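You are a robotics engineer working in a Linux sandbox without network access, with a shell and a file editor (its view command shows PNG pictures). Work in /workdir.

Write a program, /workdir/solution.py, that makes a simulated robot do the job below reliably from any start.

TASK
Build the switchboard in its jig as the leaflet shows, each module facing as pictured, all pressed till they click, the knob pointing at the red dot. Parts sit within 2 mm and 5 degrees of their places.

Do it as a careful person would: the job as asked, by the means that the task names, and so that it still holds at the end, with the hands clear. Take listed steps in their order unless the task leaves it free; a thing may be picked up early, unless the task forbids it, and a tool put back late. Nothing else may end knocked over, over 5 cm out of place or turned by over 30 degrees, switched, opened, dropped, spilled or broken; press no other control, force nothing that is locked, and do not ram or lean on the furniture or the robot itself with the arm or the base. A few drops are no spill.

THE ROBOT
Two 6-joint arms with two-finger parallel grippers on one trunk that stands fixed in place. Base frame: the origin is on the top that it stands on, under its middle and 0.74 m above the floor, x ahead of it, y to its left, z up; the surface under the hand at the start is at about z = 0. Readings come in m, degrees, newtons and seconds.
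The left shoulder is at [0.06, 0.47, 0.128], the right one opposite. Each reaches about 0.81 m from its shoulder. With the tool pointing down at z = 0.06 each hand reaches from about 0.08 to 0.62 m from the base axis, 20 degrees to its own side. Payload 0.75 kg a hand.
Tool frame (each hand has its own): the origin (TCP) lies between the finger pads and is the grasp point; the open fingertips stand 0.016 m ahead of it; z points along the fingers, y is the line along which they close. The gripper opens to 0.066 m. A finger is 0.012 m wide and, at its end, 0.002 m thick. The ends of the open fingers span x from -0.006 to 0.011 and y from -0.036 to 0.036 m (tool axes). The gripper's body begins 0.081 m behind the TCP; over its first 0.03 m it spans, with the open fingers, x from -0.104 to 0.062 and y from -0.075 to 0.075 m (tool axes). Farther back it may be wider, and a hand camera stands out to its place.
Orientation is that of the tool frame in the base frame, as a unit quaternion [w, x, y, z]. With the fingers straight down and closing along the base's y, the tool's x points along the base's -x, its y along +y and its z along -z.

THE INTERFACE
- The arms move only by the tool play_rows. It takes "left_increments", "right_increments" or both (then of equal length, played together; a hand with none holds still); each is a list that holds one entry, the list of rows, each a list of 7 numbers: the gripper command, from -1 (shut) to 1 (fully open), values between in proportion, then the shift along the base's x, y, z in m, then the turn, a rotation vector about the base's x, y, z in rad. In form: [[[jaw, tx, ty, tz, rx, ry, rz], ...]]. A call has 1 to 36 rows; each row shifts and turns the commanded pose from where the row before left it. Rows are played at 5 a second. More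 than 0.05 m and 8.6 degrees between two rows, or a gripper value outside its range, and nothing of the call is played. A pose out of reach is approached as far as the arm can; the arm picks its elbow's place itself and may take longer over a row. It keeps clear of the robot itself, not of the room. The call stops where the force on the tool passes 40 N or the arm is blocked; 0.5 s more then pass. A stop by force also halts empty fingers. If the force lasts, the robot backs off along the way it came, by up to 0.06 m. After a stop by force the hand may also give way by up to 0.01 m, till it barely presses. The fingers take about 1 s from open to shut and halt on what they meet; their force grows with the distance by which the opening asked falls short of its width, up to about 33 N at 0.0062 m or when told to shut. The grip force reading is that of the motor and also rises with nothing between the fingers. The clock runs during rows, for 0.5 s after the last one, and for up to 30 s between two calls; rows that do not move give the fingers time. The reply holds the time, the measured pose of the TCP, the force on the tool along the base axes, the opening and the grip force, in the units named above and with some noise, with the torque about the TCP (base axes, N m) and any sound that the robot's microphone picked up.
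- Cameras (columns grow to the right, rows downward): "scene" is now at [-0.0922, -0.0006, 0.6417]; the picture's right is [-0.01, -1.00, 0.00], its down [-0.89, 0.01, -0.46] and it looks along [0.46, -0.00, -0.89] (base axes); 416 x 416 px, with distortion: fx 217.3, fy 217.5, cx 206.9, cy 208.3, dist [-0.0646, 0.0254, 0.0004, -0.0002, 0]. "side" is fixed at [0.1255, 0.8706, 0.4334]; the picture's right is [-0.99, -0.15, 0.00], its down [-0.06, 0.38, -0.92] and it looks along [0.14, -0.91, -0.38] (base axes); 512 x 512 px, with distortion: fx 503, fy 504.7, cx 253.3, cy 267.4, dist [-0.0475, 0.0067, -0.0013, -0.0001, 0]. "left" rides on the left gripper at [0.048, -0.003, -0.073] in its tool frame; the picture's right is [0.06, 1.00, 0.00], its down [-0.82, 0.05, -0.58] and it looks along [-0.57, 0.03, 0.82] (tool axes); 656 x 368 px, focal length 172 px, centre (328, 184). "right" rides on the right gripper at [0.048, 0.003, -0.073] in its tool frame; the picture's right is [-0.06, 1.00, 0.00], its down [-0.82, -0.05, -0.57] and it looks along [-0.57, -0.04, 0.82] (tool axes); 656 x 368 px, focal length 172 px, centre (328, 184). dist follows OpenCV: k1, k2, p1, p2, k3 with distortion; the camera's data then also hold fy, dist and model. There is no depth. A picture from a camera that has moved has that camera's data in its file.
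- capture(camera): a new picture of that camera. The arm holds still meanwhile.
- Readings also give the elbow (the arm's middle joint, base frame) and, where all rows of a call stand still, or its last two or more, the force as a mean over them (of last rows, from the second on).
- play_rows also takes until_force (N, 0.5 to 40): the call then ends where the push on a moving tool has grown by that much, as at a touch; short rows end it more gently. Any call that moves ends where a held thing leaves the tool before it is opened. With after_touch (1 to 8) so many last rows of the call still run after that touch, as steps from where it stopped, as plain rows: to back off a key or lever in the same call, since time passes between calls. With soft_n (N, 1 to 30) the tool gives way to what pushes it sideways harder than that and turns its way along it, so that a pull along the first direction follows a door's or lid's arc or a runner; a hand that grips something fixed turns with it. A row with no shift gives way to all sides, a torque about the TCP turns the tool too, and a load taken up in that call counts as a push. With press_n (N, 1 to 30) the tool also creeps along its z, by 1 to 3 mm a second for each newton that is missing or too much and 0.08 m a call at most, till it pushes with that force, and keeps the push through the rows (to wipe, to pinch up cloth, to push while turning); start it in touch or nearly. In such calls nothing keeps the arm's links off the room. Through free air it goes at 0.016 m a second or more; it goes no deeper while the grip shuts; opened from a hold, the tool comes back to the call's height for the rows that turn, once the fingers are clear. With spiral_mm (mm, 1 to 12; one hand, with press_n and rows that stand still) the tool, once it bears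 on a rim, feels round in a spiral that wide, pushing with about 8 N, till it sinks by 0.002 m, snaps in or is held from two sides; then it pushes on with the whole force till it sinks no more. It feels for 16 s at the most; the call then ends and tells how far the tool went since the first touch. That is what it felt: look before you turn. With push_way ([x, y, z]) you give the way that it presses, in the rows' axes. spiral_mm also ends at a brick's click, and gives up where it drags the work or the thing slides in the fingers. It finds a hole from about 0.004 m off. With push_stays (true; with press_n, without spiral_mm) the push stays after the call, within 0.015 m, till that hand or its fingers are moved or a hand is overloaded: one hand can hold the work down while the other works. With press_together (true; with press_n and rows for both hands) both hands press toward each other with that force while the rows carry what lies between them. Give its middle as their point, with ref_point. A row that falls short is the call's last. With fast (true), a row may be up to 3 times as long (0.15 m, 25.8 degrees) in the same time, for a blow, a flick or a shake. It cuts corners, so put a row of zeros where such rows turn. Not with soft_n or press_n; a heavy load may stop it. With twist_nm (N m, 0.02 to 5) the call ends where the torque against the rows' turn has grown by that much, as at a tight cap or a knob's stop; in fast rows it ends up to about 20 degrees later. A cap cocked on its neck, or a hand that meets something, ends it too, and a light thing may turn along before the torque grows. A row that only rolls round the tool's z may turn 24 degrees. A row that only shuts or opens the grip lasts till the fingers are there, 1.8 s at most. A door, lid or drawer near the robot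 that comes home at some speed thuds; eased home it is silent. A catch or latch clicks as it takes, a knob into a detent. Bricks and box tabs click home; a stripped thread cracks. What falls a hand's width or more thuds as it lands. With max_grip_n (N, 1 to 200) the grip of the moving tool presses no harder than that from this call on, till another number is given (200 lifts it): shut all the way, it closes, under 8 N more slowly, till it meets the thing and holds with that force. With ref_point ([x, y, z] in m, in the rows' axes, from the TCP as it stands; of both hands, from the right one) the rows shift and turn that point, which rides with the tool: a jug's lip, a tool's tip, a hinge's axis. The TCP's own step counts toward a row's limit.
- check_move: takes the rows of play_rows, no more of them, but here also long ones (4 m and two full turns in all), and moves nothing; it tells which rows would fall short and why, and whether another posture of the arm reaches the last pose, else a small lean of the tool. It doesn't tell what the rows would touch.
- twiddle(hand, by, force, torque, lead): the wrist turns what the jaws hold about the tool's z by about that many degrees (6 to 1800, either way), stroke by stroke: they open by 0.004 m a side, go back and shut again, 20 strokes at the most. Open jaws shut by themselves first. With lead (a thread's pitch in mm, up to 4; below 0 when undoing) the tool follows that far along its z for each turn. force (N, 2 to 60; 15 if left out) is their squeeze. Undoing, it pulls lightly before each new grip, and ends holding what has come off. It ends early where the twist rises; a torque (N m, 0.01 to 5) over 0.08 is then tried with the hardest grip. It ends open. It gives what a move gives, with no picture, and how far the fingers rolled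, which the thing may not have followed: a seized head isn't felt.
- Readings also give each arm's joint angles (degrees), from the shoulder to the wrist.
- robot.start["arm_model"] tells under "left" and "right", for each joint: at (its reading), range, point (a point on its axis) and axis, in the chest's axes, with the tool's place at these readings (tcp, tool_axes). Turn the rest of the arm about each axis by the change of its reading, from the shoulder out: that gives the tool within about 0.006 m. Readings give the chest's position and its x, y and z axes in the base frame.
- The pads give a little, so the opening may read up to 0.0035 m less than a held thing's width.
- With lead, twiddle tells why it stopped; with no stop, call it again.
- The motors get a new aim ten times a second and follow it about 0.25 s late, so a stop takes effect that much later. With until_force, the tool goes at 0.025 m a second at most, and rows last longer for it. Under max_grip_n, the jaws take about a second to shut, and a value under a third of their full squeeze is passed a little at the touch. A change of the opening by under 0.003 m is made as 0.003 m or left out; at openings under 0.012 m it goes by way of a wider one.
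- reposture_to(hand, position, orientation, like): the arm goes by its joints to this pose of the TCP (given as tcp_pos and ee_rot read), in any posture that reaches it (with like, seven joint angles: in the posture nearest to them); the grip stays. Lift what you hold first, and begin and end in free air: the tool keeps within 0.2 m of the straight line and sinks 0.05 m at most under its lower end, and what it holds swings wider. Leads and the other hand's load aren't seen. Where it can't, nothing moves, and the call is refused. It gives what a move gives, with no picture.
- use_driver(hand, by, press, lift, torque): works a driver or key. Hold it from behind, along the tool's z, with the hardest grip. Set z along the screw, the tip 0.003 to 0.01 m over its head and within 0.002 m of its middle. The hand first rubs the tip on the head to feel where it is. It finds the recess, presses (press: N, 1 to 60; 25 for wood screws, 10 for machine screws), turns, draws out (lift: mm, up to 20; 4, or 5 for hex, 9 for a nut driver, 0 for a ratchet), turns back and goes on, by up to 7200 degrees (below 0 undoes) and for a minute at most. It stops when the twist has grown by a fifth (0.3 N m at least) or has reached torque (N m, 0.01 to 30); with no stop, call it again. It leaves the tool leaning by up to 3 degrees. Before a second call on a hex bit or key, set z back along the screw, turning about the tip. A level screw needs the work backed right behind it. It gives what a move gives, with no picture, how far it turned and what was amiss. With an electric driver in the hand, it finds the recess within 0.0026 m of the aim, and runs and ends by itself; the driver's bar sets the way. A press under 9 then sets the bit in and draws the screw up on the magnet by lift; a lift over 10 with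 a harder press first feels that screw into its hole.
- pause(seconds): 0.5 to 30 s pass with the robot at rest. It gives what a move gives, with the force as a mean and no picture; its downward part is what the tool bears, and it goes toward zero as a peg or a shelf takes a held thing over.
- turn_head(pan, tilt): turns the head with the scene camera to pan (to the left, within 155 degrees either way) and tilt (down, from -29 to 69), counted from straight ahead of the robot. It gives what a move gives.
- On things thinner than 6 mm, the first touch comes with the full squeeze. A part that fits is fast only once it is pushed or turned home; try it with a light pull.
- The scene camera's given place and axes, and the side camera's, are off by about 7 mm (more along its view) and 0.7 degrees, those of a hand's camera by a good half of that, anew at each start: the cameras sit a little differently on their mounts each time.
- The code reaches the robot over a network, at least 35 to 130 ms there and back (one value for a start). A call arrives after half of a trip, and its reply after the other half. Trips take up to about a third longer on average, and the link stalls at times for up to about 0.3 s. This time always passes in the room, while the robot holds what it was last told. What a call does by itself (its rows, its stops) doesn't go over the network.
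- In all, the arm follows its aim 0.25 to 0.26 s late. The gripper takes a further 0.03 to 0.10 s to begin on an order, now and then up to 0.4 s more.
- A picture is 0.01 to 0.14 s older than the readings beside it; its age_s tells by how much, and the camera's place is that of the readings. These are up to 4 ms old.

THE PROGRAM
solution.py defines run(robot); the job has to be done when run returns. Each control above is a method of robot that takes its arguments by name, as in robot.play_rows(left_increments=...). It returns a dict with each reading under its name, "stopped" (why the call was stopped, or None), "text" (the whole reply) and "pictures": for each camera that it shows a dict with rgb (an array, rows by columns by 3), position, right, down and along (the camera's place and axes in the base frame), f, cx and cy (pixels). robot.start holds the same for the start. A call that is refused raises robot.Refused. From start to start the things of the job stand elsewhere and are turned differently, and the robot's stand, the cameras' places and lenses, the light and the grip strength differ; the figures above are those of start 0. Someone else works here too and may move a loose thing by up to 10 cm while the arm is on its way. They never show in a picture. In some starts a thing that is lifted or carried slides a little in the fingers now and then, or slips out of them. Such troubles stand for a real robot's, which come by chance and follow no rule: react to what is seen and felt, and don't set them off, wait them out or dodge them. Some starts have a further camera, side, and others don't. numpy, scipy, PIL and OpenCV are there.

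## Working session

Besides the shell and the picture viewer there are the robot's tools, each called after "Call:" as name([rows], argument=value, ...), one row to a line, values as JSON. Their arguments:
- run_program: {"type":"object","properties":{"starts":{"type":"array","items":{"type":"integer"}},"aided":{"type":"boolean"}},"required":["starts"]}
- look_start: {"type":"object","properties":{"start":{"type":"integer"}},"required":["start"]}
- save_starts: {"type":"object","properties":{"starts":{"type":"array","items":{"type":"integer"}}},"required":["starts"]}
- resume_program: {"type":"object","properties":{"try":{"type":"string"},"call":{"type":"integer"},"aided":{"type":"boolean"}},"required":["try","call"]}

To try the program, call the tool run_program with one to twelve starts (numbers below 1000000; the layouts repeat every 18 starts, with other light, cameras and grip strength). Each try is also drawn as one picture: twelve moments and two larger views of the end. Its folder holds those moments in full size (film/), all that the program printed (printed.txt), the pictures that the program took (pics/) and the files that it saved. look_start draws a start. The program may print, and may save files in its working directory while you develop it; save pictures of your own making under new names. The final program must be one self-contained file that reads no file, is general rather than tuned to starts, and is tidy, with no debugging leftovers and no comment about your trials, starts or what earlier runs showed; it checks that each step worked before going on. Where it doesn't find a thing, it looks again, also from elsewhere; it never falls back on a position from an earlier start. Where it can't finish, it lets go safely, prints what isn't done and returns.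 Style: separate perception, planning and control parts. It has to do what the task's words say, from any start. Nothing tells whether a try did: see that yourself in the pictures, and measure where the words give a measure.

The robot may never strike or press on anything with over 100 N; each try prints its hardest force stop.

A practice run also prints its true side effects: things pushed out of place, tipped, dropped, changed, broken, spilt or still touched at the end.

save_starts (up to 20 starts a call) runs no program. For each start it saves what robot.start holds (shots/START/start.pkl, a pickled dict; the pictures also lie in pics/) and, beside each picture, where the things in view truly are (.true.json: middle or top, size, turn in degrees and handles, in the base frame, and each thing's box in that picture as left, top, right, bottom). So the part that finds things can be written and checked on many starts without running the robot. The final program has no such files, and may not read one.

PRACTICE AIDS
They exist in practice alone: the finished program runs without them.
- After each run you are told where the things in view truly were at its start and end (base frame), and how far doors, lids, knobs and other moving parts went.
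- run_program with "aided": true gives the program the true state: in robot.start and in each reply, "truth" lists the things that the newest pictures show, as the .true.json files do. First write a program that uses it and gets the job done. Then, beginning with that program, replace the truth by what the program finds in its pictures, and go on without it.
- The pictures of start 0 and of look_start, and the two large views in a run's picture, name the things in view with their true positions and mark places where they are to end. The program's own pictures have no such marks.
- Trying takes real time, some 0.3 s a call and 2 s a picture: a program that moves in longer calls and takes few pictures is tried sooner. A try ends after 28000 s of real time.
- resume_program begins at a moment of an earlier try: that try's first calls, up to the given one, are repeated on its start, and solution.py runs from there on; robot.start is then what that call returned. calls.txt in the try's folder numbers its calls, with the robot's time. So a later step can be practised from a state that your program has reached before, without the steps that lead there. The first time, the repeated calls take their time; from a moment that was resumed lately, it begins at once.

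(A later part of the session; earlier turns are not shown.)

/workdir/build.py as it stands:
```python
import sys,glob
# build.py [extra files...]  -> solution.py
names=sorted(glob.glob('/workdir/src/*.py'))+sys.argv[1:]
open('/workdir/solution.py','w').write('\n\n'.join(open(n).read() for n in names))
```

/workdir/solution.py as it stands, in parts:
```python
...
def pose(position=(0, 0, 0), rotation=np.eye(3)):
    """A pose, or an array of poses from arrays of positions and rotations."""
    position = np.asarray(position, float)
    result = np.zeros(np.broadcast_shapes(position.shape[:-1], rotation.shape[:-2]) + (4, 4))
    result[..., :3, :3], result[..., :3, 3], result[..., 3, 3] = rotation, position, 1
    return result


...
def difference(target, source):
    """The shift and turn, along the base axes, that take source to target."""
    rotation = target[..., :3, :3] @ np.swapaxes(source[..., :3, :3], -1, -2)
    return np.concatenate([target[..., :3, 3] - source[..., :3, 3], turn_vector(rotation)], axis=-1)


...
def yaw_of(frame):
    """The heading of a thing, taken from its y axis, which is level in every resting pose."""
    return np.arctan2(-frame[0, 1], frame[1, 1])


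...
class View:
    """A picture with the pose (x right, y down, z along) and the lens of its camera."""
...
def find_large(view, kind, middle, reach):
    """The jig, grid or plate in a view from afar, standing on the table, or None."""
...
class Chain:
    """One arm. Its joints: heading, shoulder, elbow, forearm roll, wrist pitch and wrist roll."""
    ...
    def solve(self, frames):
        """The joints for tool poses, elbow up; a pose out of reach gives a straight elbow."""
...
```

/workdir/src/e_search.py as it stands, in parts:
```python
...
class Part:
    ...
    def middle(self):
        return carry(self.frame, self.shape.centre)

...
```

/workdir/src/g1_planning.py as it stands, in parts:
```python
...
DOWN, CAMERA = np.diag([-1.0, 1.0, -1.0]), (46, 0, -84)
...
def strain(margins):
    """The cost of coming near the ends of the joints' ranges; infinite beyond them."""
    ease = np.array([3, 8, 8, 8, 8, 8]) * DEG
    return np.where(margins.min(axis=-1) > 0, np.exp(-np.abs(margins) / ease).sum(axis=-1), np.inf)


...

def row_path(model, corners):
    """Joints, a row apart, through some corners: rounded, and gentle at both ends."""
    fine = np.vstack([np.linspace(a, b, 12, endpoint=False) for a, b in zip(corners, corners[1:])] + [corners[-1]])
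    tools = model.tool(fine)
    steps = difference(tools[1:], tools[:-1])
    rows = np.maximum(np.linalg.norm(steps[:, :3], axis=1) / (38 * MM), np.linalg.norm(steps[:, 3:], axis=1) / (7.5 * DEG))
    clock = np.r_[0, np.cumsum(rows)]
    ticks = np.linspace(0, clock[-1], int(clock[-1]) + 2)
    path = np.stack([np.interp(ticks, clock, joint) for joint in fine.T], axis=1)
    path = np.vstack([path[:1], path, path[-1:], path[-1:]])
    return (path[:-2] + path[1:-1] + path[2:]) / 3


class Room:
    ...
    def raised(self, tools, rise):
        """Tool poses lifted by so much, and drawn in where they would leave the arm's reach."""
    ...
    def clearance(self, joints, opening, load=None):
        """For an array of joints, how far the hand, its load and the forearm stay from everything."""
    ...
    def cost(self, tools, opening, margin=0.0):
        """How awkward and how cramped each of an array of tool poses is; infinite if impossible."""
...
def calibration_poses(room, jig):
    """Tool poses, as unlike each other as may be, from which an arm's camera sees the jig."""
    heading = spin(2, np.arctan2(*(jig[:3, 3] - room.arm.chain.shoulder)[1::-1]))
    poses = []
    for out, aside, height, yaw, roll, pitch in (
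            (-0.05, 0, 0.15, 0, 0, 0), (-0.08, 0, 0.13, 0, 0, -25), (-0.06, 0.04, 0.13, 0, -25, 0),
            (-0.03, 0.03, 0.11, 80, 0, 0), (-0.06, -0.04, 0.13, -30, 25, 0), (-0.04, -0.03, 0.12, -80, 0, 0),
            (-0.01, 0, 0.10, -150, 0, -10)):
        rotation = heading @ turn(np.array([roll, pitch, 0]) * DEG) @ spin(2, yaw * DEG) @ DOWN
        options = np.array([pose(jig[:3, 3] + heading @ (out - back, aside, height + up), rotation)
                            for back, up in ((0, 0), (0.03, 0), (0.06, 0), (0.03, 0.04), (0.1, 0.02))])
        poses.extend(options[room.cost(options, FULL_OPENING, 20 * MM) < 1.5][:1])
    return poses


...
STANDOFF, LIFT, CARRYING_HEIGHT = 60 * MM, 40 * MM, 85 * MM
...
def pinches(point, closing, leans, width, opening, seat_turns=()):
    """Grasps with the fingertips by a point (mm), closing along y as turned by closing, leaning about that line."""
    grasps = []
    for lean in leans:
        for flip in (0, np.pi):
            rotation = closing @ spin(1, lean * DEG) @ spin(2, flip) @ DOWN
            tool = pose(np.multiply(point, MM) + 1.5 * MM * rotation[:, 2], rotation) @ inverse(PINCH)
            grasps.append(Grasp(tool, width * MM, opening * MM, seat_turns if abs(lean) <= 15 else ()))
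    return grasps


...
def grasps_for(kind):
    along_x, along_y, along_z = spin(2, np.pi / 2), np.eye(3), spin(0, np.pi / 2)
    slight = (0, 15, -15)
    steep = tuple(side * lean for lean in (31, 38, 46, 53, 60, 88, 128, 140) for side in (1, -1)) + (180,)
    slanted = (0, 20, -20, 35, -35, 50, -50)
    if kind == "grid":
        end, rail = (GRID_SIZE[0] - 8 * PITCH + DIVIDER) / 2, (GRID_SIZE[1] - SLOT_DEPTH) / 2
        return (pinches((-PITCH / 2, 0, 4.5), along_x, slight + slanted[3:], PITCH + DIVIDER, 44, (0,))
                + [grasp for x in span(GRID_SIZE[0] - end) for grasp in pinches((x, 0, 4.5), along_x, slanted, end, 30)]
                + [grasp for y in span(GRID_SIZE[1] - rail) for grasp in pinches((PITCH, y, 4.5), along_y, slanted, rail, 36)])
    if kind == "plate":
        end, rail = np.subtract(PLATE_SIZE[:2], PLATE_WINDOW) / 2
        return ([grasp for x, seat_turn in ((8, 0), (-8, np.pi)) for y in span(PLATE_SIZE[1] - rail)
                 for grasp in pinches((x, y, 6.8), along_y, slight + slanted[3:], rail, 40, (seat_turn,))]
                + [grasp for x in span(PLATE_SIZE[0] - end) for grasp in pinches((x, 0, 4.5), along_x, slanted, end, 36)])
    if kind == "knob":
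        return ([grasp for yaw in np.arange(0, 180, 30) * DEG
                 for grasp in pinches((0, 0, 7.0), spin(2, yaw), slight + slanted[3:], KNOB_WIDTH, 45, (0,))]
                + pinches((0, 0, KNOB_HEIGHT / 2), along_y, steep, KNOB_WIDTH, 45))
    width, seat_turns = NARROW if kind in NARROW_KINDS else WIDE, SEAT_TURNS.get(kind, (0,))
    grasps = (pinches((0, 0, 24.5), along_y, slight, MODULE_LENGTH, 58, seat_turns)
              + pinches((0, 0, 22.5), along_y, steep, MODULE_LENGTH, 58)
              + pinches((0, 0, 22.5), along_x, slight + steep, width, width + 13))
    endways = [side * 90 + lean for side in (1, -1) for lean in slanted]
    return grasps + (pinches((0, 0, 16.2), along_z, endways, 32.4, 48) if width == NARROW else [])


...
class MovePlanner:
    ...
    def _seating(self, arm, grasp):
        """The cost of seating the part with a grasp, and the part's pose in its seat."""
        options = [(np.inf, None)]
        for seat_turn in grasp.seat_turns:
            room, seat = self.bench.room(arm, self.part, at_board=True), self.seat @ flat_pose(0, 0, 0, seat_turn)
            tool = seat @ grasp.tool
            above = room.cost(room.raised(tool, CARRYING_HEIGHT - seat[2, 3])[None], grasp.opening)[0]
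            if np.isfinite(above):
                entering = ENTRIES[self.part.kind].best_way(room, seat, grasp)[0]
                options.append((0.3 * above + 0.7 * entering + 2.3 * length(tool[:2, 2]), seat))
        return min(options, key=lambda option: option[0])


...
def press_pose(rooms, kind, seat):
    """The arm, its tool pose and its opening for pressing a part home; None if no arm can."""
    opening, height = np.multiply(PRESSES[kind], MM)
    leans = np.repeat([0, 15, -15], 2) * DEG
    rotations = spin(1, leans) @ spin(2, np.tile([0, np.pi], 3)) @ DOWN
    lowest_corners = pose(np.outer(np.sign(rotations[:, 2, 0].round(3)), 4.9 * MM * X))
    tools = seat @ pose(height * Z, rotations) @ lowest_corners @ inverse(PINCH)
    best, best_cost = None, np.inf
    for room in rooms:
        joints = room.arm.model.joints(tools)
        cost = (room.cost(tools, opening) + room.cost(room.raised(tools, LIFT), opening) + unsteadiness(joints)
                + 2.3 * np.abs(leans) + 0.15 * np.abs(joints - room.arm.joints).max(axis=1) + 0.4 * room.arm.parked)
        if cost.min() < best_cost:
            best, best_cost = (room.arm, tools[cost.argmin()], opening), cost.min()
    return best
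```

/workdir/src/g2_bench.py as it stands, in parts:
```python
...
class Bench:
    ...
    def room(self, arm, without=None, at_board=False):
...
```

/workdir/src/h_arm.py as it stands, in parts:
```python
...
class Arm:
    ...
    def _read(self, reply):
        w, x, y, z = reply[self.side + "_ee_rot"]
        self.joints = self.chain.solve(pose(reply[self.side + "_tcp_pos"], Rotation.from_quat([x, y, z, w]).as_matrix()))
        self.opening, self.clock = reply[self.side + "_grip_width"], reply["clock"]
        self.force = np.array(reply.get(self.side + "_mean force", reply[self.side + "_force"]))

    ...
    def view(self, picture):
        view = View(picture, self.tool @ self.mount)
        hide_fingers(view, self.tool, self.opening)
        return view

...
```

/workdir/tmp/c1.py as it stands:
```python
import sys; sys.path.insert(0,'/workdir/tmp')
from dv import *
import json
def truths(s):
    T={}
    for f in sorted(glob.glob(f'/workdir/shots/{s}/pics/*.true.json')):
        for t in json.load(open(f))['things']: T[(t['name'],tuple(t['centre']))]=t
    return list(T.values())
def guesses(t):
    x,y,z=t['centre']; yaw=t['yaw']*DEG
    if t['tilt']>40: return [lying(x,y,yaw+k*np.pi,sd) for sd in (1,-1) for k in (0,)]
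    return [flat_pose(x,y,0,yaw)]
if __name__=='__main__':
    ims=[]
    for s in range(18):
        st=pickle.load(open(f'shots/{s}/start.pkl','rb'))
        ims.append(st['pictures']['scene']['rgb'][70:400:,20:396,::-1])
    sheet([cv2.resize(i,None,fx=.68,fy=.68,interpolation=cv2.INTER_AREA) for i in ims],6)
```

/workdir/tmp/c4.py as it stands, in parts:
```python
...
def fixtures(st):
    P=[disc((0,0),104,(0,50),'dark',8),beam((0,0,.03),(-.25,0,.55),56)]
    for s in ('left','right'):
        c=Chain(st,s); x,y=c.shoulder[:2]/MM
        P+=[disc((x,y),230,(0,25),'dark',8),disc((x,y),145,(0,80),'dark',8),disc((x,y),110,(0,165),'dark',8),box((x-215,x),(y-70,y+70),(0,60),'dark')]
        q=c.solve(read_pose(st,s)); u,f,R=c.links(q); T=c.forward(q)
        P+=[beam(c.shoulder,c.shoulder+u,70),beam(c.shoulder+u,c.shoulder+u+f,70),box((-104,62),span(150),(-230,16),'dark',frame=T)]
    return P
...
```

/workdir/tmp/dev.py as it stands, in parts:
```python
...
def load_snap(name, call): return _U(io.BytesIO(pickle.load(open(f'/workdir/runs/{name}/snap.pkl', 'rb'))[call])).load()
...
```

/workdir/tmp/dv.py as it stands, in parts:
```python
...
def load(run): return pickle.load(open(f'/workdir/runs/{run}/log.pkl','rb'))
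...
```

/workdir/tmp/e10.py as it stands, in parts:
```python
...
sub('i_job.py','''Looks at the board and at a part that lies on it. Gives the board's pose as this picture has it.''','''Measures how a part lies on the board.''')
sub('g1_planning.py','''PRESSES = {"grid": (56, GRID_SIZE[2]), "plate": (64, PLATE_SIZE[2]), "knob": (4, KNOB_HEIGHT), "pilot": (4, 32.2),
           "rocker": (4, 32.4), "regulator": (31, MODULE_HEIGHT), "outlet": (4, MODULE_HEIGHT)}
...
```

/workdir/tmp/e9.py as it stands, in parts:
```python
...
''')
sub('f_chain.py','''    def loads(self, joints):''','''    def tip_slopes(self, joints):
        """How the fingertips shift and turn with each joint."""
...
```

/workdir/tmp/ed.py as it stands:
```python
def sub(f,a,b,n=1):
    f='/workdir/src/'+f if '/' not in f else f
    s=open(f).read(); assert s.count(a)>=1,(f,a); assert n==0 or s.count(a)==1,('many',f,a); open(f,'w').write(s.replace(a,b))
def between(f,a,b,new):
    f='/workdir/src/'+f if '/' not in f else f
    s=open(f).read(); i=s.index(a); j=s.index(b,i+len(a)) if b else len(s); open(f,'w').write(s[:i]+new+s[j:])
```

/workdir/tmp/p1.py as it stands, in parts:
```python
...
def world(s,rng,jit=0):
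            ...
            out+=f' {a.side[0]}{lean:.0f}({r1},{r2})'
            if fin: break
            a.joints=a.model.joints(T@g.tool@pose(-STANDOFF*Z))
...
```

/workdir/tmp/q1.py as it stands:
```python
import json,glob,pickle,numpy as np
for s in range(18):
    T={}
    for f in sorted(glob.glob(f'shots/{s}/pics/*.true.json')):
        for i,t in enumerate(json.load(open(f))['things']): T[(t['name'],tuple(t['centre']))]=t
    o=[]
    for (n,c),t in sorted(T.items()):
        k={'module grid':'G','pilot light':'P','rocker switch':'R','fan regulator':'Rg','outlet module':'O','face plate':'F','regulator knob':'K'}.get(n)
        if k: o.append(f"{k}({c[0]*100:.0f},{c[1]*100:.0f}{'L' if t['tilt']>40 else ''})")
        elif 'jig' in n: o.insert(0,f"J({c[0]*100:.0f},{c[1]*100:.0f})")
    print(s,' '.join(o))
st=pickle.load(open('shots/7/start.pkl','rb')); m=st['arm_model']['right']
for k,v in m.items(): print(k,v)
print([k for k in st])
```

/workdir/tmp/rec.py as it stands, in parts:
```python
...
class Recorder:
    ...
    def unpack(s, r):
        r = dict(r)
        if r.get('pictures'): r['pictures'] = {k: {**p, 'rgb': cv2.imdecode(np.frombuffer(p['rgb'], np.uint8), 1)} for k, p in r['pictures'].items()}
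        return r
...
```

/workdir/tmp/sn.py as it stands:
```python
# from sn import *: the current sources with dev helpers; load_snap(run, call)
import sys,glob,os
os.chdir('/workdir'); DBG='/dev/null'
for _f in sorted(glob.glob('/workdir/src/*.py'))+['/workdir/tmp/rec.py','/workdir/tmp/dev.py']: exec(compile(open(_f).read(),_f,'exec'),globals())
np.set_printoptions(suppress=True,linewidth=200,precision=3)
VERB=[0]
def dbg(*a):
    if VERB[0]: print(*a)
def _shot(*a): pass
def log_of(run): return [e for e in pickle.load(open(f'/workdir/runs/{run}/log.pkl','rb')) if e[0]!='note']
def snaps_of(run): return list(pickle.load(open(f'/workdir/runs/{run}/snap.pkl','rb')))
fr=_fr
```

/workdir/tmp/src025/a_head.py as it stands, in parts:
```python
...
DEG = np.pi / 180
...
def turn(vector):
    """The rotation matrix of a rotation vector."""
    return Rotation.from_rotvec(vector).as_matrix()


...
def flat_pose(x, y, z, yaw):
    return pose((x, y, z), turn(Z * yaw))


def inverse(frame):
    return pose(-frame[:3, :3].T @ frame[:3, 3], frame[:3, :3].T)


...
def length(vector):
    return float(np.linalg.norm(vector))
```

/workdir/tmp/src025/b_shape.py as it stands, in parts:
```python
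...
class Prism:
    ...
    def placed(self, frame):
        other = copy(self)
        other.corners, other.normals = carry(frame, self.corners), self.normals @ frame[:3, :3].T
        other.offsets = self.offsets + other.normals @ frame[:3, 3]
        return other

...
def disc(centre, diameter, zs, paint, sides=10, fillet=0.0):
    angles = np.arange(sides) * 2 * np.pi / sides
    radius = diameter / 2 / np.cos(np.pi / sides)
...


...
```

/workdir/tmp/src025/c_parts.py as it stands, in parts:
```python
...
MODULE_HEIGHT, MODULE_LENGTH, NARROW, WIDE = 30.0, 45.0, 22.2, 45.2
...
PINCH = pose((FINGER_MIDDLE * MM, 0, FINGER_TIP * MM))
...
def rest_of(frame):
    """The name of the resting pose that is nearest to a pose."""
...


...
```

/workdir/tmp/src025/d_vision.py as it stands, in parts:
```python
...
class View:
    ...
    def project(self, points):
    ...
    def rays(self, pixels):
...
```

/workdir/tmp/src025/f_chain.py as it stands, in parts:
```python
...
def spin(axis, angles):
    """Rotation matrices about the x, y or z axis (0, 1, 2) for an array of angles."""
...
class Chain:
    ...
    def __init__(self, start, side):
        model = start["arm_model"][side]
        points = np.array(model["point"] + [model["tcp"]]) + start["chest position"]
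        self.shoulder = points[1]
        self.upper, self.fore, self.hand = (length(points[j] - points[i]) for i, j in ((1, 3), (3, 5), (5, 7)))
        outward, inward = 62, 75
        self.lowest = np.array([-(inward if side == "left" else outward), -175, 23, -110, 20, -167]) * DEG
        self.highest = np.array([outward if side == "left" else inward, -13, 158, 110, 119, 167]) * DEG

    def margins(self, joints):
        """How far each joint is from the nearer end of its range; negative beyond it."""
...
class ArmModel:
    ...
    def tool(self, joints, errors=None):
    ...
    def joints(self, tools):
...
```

```bash
cd /workdir/tmp && python3 - <<'E'
from c1 import *
ims=[]
for s in (14,7,2,8):
    st=pickle.load(open(f'/workdir/shots/{s}/start.pkl','rb'))
    ims.append(cv2.resize(st['pictures']['scene']['rgb'][60:416,:,::-1],None,fx=1.6,fy=1.6,interpolation=cv2.INTER_CUBIC))
    if s in (14,7):
        for t in truths(s): print(s,t['name'],np.round(t['centre'],3),t.get('yaw'),t.get('tilt'))
cv2.imwrite('/workdir/tmp/a.png',np.vstack([np.hstack(ims[:2]),np.hstack(ims[2:])]))
E
python3 q1.py 2>/dev/null | cut -c1-250
```

```text
14 module grid [ 0.39 -0.21  0.01] -15.0 0
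14 pilot light [ 0.22  0.35  0.01] 116.0 85
14 rocker switch [ 0.29  0.13  0.01] 56.0 85
14 rocker switch [ 0.26  0.23  0.01] 177.0 85
14 rocker switch [ 0.18  0.15  0.01] 171.0 85
14 fan regulator [-0.01  0.16  0.02] -142.0 0
14 outlet module [ 0.13  0.22  0.01] -81.0 0
14 regulator knob [ 0.05  0.29  0.01] -57.0 0
14 face plate [ 0.13 -0.27  0.01] 163.0 0
7 module grid [ 0.17  0.2   0.01] -129.0 0
7 pilot light [ 0.38 -0.43  0.01] -154.0 85
7 rocker switch [ 0.17 -0.07  0.01] 14.0 85
7 rocker switch [ 0.01 -0.33  0.01] -99.0 85
7 rocker switch [ 0.2  -0.18  0.01] 111.0 85
7 fan regulator [ 0.21 -0.35  0.02] -54.0 0
7 outlet module [ 0.31 -0.34  0.01] 9.0 0
7 regulator knob [ 0.38 -0.19  0.01] 84.0 0
7 face plate [ 0.47  0.24  0.01] -54.0 0
7 switchboard leaflet [ 0.59 -0.17  0.13] -93.0 0
0 
1 
2 
3 
4 
5 
6 
7 
8 
9 
10 
11 
12 
13 
14 
15 
16 
17 
```

View /workdir/tmp/a.png

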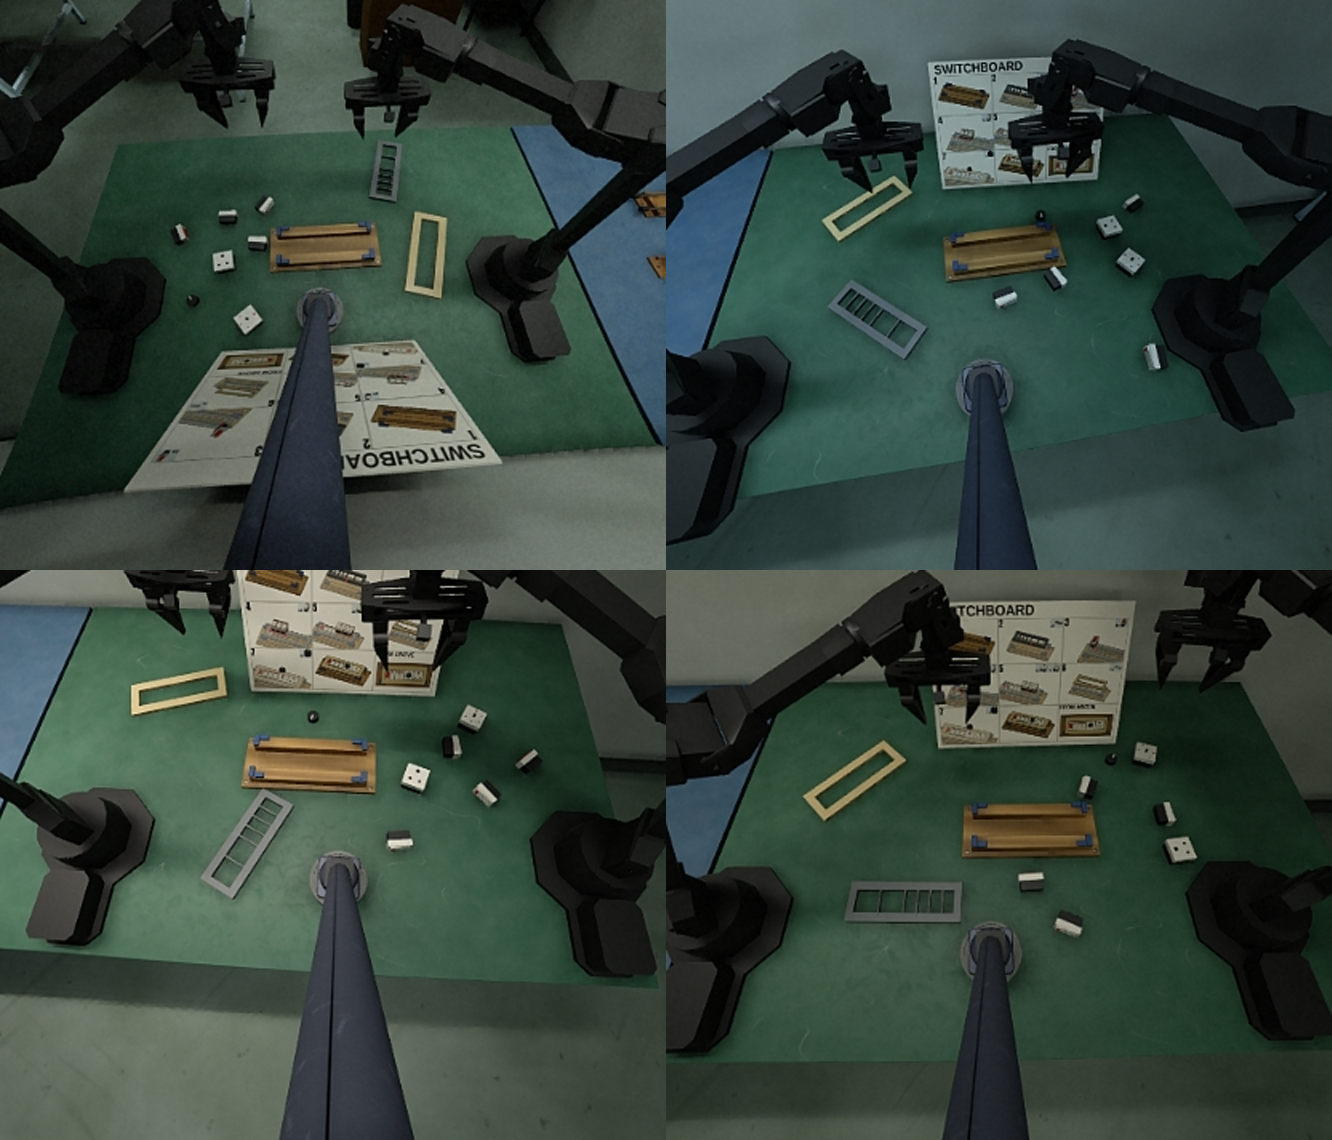

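```bash
cd /workdir && cp solution.py tmp/sol_keep.py && cat > tmp/x2.py <<'E'
def run(robot):
    st=robot.start
    print({s:[(np.round(r).tolist()) for r in st['arm_model'][s]['range']] for s in ('left','right')})
    for side,sg in (('left',1),('right',-1)):
        w,x,y,z=st[side+'_ee_rot']; T=pose(st[side+'_tcp_pos'],Rotation.from_quat([x,y,z,w]).as_matrix()); ch=Chain(st,side)
        for p in ((0.18,0.0),(0.16,0.0),(0.14,0.0),(0.10,0.035),(0.14,0.1),(0.10,0.12),(0.05,0.14),(0.0,0.16),(0.06,0.28),(0.01,0.32)):
            G=pose((p[0],sg*p[1],0.06),T[:3,:3]); M=pose((p[0],sg*p[1],0.2),T[:3,:3])
            rows=[[1,*difference(M,T).tolist()],[1,*difference(G,M).tolist()]]
            try: r=robot.check_move(**{side+'_increments':[rows]}); t=r['text']
            except robot.Refused as e: t='REFUSED '+str(e)
            print(side,p,np.degrees(ch.solve(G)).round(),t[:420].replace('\n',' '))
E
python3 build.py tmp/x2.py; cd tmp; python3 - <<'E'
from p1 import *
for s in (14,32,50,5,15):
    try: st=pickle.load(open(f'/workdir/shots/{s}/start.pkl','rb'))
    except: continue
    v=View(st['pictures']['scene']); jig=find_large(v,'jig',(.28,0,0),.35); E=[]
    for t in truths(s):
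        if KIND.get(t['name']) in('grid','plate'): E.append(find_large(v,KIND[t['name']],(.25,0,0),.55).frame[:2,3]-t['centre'][:2])
    print(s,jig.frame[:2,3],np.degrees(yaw_of(jig.frame)),np.mean(E,0))
E
```

```text
14 [ 0.16 -0.  ] 90.00687134279055 [-0.    0.02]
5 [ 0.29  0.07] 89.65170282616076 [ 0. -0.]
15 [ 0.35 -0.09] 89.41659810110818 [ 0.01 -0.  ]
```

Call:
run_program(starts=[14])

```text
start 14: the program ran to its end; ended at 3 s after 20 calls; force stops 0; side effects: none; picture: runs/026_start14/film.png
truly, at the start (base frame, m): module grid middle [0.39, -0.211, 0.005], turned -15.0 degrees; pilot light middle [0.216, 0.348, 0.011], turned 116.0 degrees; rocker switch middle [0.289, 0.133, 0.011], turned 56.0 degrees; rocker switch middle [0.259, 0.227, 0.011], turned 177.0 degrees; rocker switch middle [0.18, 0.146, 0.011], turned 171.0 degrees; fan regulator middle [-0.006, 0.157, 0.019], turned -142.0 degrees; outlet module middle [0.132, 0.223, 0.015], turned -81.0 degrees; regulator knob middle [0.046, 0.293, 0.007], turned -57.0 degrees; face plate middle [0.131, -0.273, 0.005], turned 163.0 degrees
truly, at the end (base frame, m): module grid middle [0.39, -0.211, 0.005], turned -15.0 degrees; pilot light middle [0.216, 0.348, 0.011], turned 116.0 degrees; rocker switch middle [0.289, 0.133, 0.011], turned 56.0 degrees; rocker switch middle [0.259, 0.227, 0.011], turned 177.0 degrees; rocker switch middle [0.18, 0.146, 0.011], turned 171.0 degrees; fan regulator middle [-0.006, 0.157, 0.019], turned -142.0 degrees; outlet module middle [0.132, 0.223, 0.015], turned -81.0 degrees; regulator knob middle [0.046, 0.293, 0.007], turned -57.0 degrees; face plate middle [0.131, -0.273, 0.005], turned 163.0 degrees
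 78. -49.  69.   0.  71.  78.] right hand would fall short: row 1, 2 (row 1: the arm would meet the robot's body; short by 0.013 m and 0.0 degrees; no clear posture reaches the last pose from here; it does with the tool turned by [-11.0, 11.0, 0.0] degrees about the base axes)
right (0.14, 0.0) [ 80. -50.  70.   1.  71.  80.] right hand would fall short: row 1, 2 (row 1: the arm would meet the robot's body; short by 0.034 m and 0.0 degrees; no clear posture reaches the last pose from here; it does with the tool turned by [0.0, 15.0, 0.0] degrees about the base axes)
right (0.1, 0.035) [ 85. -57.  82.   1.  66.  84.] right hand would fall short: row 1, 2 (row 1: the arm would meet the robot's body; short by 0.064 m and 0.0 degrees; no clear posture reaches the last pose from here; it does with the tool turned by [0.0, 30.0, 0.0] degrees about the base axes)
right (0.14, 0.1) [ 78. -67.  97.   1.  61.  77.] right hand would fall short: row 1, 2 (row 1: the arm would meet the robot's body; short by 0.007 m and 0.0 degrees; no clear posture reaches the last pose from here; it does with the tool turned by [-11.0, 11.0, 0.0] degrees about the base axes)
right (0.1, 0.12) [ 83. -71. 103.   1.  59.  83.] right hand would fall short: row 1, 2 (row 1: the arm would meet the robot's body; short by 0.042 m and 0.0 degrees; no clear posture reaches the last pose from here; it does with the tool turned by [0.0, 15.0, 0.0] degrees about the base axes)
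right (0.05, 0.14) [ 91. -75. 108.   1.  57.  91.] right hand would fall short: row 1, 2 (row 1: the arm would meet the robot's body; short by 0.088 m and 0.0 degrees; no clear posture reaches the last pose from here; it does with the tool turned by [0.0, 30.0, 0.0] degrees about the base axes)
right (0.0, 0.16) [101. -77. 111.   1.  57. 100.] right hand would fall short: row 1, 2 (row 1: the arm would meet the robot's body; short by 0.136 m and 0.0 degrees; no clear posture reaches the last pose from here)
right (0.06, 0.28) [  89. -101.  135.    1.   56.   89.] right hand would fall short: row 1, 2 (row 1: the arm would meet the robot's body; short by 0.058 m and 0.0 degrees; no clear posture reaches the last pose from here; it does with the tool turned by [0.0, 15.0, 0.0] degrees about the base axes)
right (0.01, 0.32) [ 108. -108.  140.    1.   58.  107.] right hand would fall short: row 1, 2 (row 1: the arm would meet the robot's body; short by 0.113 m and 0.0 degrees; no clear posture reaches the last pose from here)
```

```bash
cd /workdir && head -8 runs/026_start14/printed.txt | cut -c1-400; python3 - <<'E'
import pickle
st=pickle.load(open('/workdir/shots/14/start.pkl','rb'))
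print(st['left_joint angles'],st['right_joint angles'],st['left_tcp_pos'],st['right_tcp_pos'])
E
```

```text
{'left': [[-175.0, 175.0], [-104.0, 70.0], [0.0, 0.0], [2.0, 178.0], [-175.0, 175.0], [-105.0, 126.0], [-175.0, 175.0]], 'right': [[-175.0, 175.0], [-104.0, 70.0], [0.0, 0.0], [2.0, 178.0], [-175.0, 175.0], [-105.0, 126.0], [-175.0, 175.0]]}
left (0.18, 0.0) [-76. -48.  67.  -0.  72. -75.] every row is in reach
left (0.16, 0.0) [-78. -49.  69.  -0.  71. -78.] left hand would fall short: row 1, 2 (row 1: the arm would meet the robot's body; short by 0.012 m and 0.0 degrees; no clear posture reaches the last pose from here; it does with the tool turned by [-15.0, 0.0, 0.0] degrees about the base axes)
left (0.14, 0.0) [-80. -50.  70.  -0.  71. -80.] left hand would fall short: row 1, 2 (row 1: the arm would meet the robot's body; short by 0.034 m and 0.0 degrees; no clear posture reaches the last pose from here; it does with the tool turned by [-11.0, 11.0, 0.0] degrees about the base axes)
left (0.1, 0.035) [-85. -57.  82.  -0.  66. -84.] left hand would fall short: row 1, 2 (row 1: the arm would meet the robot's body; short by 0.066 m and 0.0 degrees; no clear posture reaches the last pose from here; it does with the tool turned by [-21.0, 21.0, 0.0] degrees about the base axes)
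left (0.14, 0.1) [-78. -67.  97.  -0.  61. -77.] left hand would fall short: row 1, 2 (row 1: the arm would meet the robot's body; short by 0.009 m and 0.0 degrees; no clear posture reaches the last pose from here; it does with the tool turned by [-15.0, 0.0, 0.0] degrees about the base axes)
left (0.1, 0.12) [-83. -71. 103.  -0.  59. -83.] left hand would fall short: row 1, 2 (row 1: the arm would meet the robot's body; short by 0.045 m and 0.0 degrees; no clear posture reaches the last pose from here; it does with the tool turned by [-11.0, 11.0, 0.0] degrees about the base axes)
left (0.05, 0.14) [-91. -75. 108.  -1.  58. -91.] left hand would fall short: row 1, 2 (row 1: the arm would meet the robot's body; short by 0.093 m and 0.0 degrees; no clear posture reaches the last pose from here; it does with the tool turned by [0.0, 30.0, 0.0] degrees about the base axes)
[51.5, 17.1, 0.0, 59.6, 0.0, 104.2, 51.4] [50.8, 11.5, 0.0, 76.0, 0.1, 93.3, 50.8] [0.3299, 0.1301, 0.2668] [0.322, -0.1482, 0.2234]
```

```bash
cd /workdir/tmp && cat > e1.py <<'E'
from ed import *
sub('f_chain.py','outward, inward = 62, 75','outward, inward = 62, 75.6')
sub('g1_planning.py','seat_turns if abs(lean) <= 15 else ()','seat_turns if abs(lean) < 40 else ()')
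sub('g1_planning.py','''              + pinches((0, 0, 22.5), along_y, steep, MODULE_LENGTH, 58)
''','''              + pinches((0, 0, 22.5), along_y, steep, MODULE_LENGTH, 58, seat_turns)
''')
sub('g1_planning.py','''                options.append((0.3 * above + 0.7 * entering + 2.3 * length(tool[:2, 2]), seat))
''','''                options.append((0.3 * above + 0.7 * entering + obliqueness(tool), seat))
''')
sub('g1_planning.py','''def row_path(''','''def obliqueness(tools):
    """The cost of doing fine work with a leaning tool."""
    lean = np.linalg.norm(tools[..., :2, 2], axis=-1)
    return 2.3 * lean + 8 * np.maximum(lean - 0.3, 0)


def row_path(''')
sub('g1_planning.py','leans = np.repeat([0, 15, -15], 2) * DEG','leans = np.repeat([0, 15, -15, 32, -32], 2) * DEG')
sub('g1_planning.py','np.tile([0, np.pi], 3)','np.tile([0, np.pi], 5)')
sub('g1_planning.py','+ 2.3 * np.abs(leans) +','+ obliqueness(tools) +')
sub('g1_planning.py','''        options = np.array([pose(jig[:3, 3] + heading @ (out - back, aside, height + up), rotation)
                            for back, up in ((0, 0), (0.03, 0), (0.06, 0), (0.03, 0.04), (0.1, 0.02))])
''','''        options = np.array([pose(jig[:3, 3] + heading @ (out - back, aside, height + up) + ahead * X, rotation)
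                            for ahead in (0, 0.04, 0.08) for back, up in ((0, 0), (0.03, 0), (0.06, 0), (0.03, 0.04), (0.1, 0.02))])
''')
sub('/workdir/tmp/p1.py',"            if fin: break","            if fin:\n                pp=press_pose([B.room(a,part,at_board=True) for a in B.arms],kind,T) if kind!='grid' else 0\n                out+=f' S{np.degrees(np.arccos(min(1,-(T@g.tool)[2,2]))):.0f}'+(' NOPRESS' if pp is None else '')\n                break")
E
python3 e1.py; (python3 p1.py 0 14 7 > o1.txt 2>&1 &  python3 p1.py 1 14 5 15 > o2.txt 2>&1; wait; cat o1.txt o2.txt)
```

```text
14 jig [ 0.16 -0.  ] cal [6, 6] looks 9: | gri r15(17,17) S15 | pil l32(12,19) r0(15,8) S0 | roc l5(16,12) r47(19,25) r15(10,20) S15 | roc l47(20,31) r15(15,27) S15 | roc l25(27,17) r15(14,24) S15 | reg l53(22,13) l15(31,24) S15 | out l0(8,25) S0 | pla r35(24,17) S35 | kno l35(12,10) l15(15,17) S15 25s
7 jig [ 0.3  -0.08] cal [7, 7] looks 9: | gri l0(10,6) r15(19,11) S15 | pil r3(12,18) r32(8,28) r0(11,26) S0 | roc r3(16,15) r5(17,18) r39(27,32) r0(9,8) S0 | roc r39(15,25) r0(28,19) S0 | roc NOGRASP[ 0.01 -0.33] | reg r0(11,10) S0 | out r0(13,16) S0 | pla l20(22,16) r0(15,9) S0 | kno r0(15,29) S0 28s
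14 jig [ 0.16 -0.  ] cal [6, 6] looks 9: | gri r15(27,29) S15 | pil l25(17,32) r0(15,8) S0 | roc l5(13,35) r47(19,25) r15(10,20) S15 | roc l32(13,19) r15(15,27) S15 | roc l25(17,18) r15(16,8) S15 | reg ROUGH l53(28,13) l15(15,9) S15 | out l0(8,26) S0 | pla r35(33,26) S35 | kno l35(12,8) l15(7,13) S15 30s
5 jig [ 0.29  0.07] cal [7, 7] looks 9: | gri l15(12,27) S15 | pil ROUGH l5(5,35) r39(17,27) l0(15,7) S0 | roc r21(25,29) l47(17,25) l0(8,23) S0 | roc r21(16,17) l47(17,25) l0(27,8) S0 | roc r39(16,18) l0(15,27) S0 | reg r15(12,24) S15 | out r0(17,18) S0 | pla l0(11,11) S0 | kno l15(8,20) S15 24s
15 jig [ 0.35 -0.09] cal [7, 7] looks 9: | gri l0(15,17) r15(18,37) S15 | pil r32(13,16) r15(13,27) S15 | roc r3(14,20) r39(27,27) r15(7,8) S15 | roc r32(9,18) r0(11,31) S0 | roc r21(15,15) r32(15,22) r0(29,22) S0 | reg r0(14,18) S0 | out r0(10,26) S0 | pla l20(8,13) r0(15,9) S0 | kno r0(13,14) S0 23s
```

```bash
cd /workdir/tmp && python3 - <<'E'
from ed import *
sub('g1_planning.py','along_y, slight + slanted[3:], rail, 40','along_y, slight + (25, -25) + slanted[3:], rail, 40')
E
cat > q8.py <<'E'
from p1 import *
B=world(7,np.random.default_rng(0)); part=min(B.loose,key=lambda p:length(p.middle[:2]-(.01,-.33)))
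print(part.middle,rest_of(part.frame),yaw_of(part.frame)/DEG)
arm=B.arms[1]; room=B.room(arm,part); mid=part.middle
for what in ('at','standoff','lift'):
  print(what)
  for lean in (15,25,35,45,55,62,70):
    row=[]
    for az in range(0,360,15):
        R=turn(turn(Z*az*DEG)@Y*lean*DEG)@spin(2,np.arange(0,360,10)*DEG)@DOWN
        tools=pose(mid,R)@inverse(PINCH); level=np.abs(tools[:,2,1])<0.22
        if what=='standoff': tools=tools@pose(-STANDOFF*Z)
        if what=='lift': tools=room.raised(tools,LIFT)
        j=arm.model.joints(tools); reach=np.isfinite(strain(arm.chain.margins(j)))
        c=room.cost(tools,0.058)
        row.append('#' if (np.isfinite(c)&level).any() else '+' if np.isfinite(c).any() else 'c' if reach.any() else '.')
    print(f'{lean:2d} '+''.join(row))
for lean,az in ((35,30),(35,60),(45,45),(45,75),(55,60),(55,30)):
  for fl in (0,1):
    R=spin(2,az*DEG)@spin(1,lean*DEG)@spin(2,fl*np.pi)@DOWN; T=pose(mid,R)@inverse(PINCH); j=arm.model.joints(T[None])
    print(lean,az,fl,np.degrees(j[0]).round(),(room.clearance(j,.058)*1000).round(1))
E
python3 q8.py
```

```text
[ 0.01 -0.33  0.01] left side -99.0
at
15 ........................
25 #+....................cc
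35 +++...................cc
45 ++++..................cc
55 c+++..................cc
62 cccc..................cc
70 cccc..................cc
standoff
15 ........................
25 ###.................ccc+
35 ####................ccc+
45 ####.................ccc
55 ####.................cc+
62 +###.................ccc
70 c###................cccc
lift
15 ........................
25 ##...................cc#
35 ###..................ccc
45 ###+..................cc
55 ####..................cc
62 ####..................cc
70 +###..................cc
35 30 0 [ 73. -82. 137.  26.  65.  26.] [-5.6]
35 30 1 [  74.  -84.  137.   26.   65. -153.] [-5.3]
35 60 0 [ 86. -76. 129.  16.  70.  16.] [ 3.9]
35 60 1 [  87.  -78.  130.   16.   70. -163.] [ 2.8]
45 45 0 [ 76. -70. 129.  22.  74.  16.] [-1.2]
45 45 1 [  76.  -72.  129.   23.   74. -163.] [-1.5]
45 75 0 [ 91. -66. 122.  12.  79.   9.] [ 2.2]
45 75 1 [  91.  -68.  123.   12.   79. -170.] [ 12.7]
55 60 0 [ 82. -60. 121.  18.  83.  11.] [-23.5]
55 60 1 [  82.  -62.  121.   18.   83. -169.] [ 6.3]
55 30 0 [ 65. -65. 130.  29.  76.  14.] [-23.5]
55 30 1 [  65.  -66.  131.   29.   77. -165.] [-10.1]
```

```bash
cd /workdir/tmp && cat > q9.py <<'E'
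from sn import *
run='025_start25'; L=log_of(run); sn=snaps_of(run); job=load_snap(run,sn[-1]); B=job.bench
best=[]
for n,e in enumerate(L):
    if e[0]=='capture' and e[1].get('camera')=='right':
        p=Recorder.unpack(None,e[2])['pictures']['right']; v=View(p)
        px=v.project(np.array([[0.03,-0.37,0.01]]))[0]; d=length(v.eye-(0.03,-0.37,0))
        if 30<px[0]<620 and 20<px[1]<300 and (np.array([0.03,-0.37,0])-v.eye)@v.frame[:3,2]>0: best.append((d,n))
best.sort(); print(best[:8]); ims=[]
a=B.arms[1]
for d,n in best[:4]:
    p=Recorder.unpack(None,L[n][2])['pictures']['right']
    r=[e[2] for e in L[:n] if isinstance(e[2],dict) and 'right_tcp_pos' in e[2]][-1]; a._read(r); v=a.view(p)
    im=np.ascontiguousarray(np.uint8(255*(v.rgb[...,::-1]/255)**0.5))
    for pr in B.fixtures[6:8]:
        for i,j,_,_ in pr.edges:
            q=np.linspace(pr.corners[i],pr.corners[j],12); ok=(q-v.eye)@v.frame[:3,2]>.02
            for u in v.project(q[ok]): cv2.circle(im,tuple(np.clip(u,-999,2000).astype(int).tolist()),1,(0,0,255),-1)
    ims.append(im)
cv2.imwrite('/workdir/tmp/a.png',np.vstack([np.hstack(ims[:2]),np.hstack(ims[2:])]))
E
python3 q9.py
```

```text
[(0.2218946822256, 392), (0.23012142446977854, 337), (0.2505014371216261, 447), (0.25213317909390665, 272), (0.2523030915387285, 260), (0.2550009607825037, 268), (0.2774525905447631, 266), (0.43682195457646134, 361)]
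```

View /workdir/tmp/a.png

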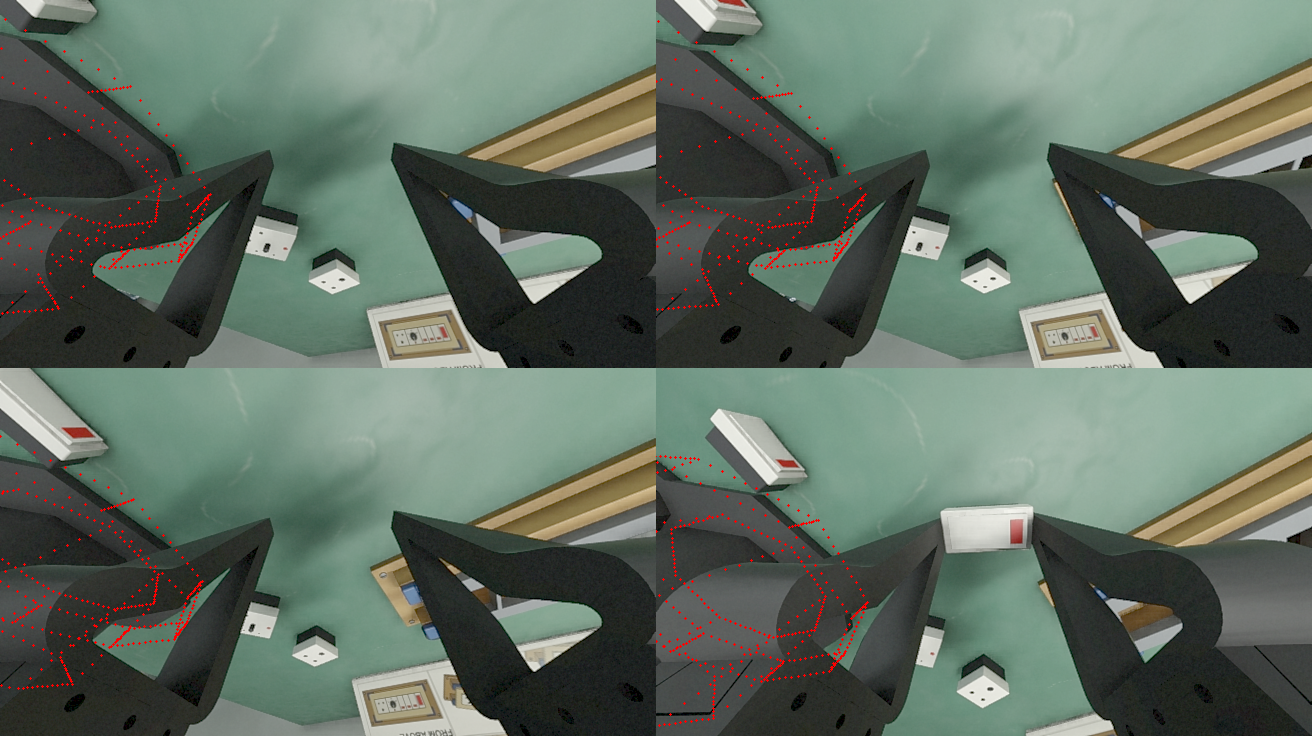

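```bash
cd /workdir/tmp && cat > q10.py <<'E'
from sn import *
run='025_start25'; L=log_of(run); sn=snaps_of(run); job=load_snap(run,sn[-1]); B=job.bench; a=B.arms[1]
def view(n):
    p=Recorder.unpack(None,L[n][2])['pictures']['right']
    r=[e[2] for e in L[:n] if isinstance(e[2],dict) and 'right_tcp_pos' in e[2]][-1]; a._read(r); return a.view(p)
def at(v,px,z): r=v.rays(np.array([px],float))[0]; return v.eye+r*(z-v.eye[2])/r[2]
base=a.chain.shoulder+a.model.errors[10:13]; print('base',base, a.model.errors[10:13])
for n,pts in ((392,[(175,152),(184,172),(38,40)]),(272,[(100,125),(172,190)])):
    v=view(n)
    for px in pts:
        print(n,px,[(z,((p:=at(v,px,z/1000))-base)[:2].round(3).tolist(),round(1000*length((p-base)[:2]))) for z in (0,10,15)])
ims=[]
for n in (392,272,266,260):
    v=view(n); im=np.ascontiguousarray(np.uint8(255*(v.rgb[...,::-1]/255)**0.5)); im=cv2.resize(im[:230,:330],None,fx=2,fy=2)
    F=flat_pose(base[0],base[1],0,22.5*DEG)
    for pr in [disc((0,0),204,(0,12),'dark',8).placed(F),disc((0,0),140,(12,80),'dark',8).placed(F)]:
        for i,j,_,_ in pr.edges:
            q=np.linspace(pr.corners[i],pr.corners[j],12); ok=(q-v.eye)@v.frame[:3,2]>.02
            for u in v.project(q[ok]): cv2.circle(im,tuple(np.clip(2*u+.5,-999,2000).astype(int).tolist()),1,(0,0,255),-1)
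    ims.append(im)
cv2.imwrite('/workdir/tmp/a.png',np.vstack([np.hstack(ims[:2]),np.hstack(ims[2:])]))
E
python3 q10.py
```

```text
base [ 0.063 -0.467  0.127] [ 0.003  0.002 -0.001]
392 (175, 152) [(0, [0.04, 0.101], 108), (10, [0.042, 0.111], 119), (15, [0.043, 0.117], 124)]
392 (184, 172) [(0, [0.056, 0.088], 104), (10, [0.056, 0.1], 115), (15, [0.056, 0.106], 120)]
392 (38, 40) [(0, [-0.046, 0.102], 112), (10, [-0.038, 0.113], 119), (15, [-0.034, 0.118], 123)]
272 (100, 125) [(0, [-0.05, 0.098], 110), (10, [-0.043, 0.109], 117), (15, [-0.039, 0.115], 121)]
272 (172, 190) [(0, [0.025, 0.096], 99), (10, [0.027, 0.107], 111), (15, [0.028, 0.113], 116)]
```

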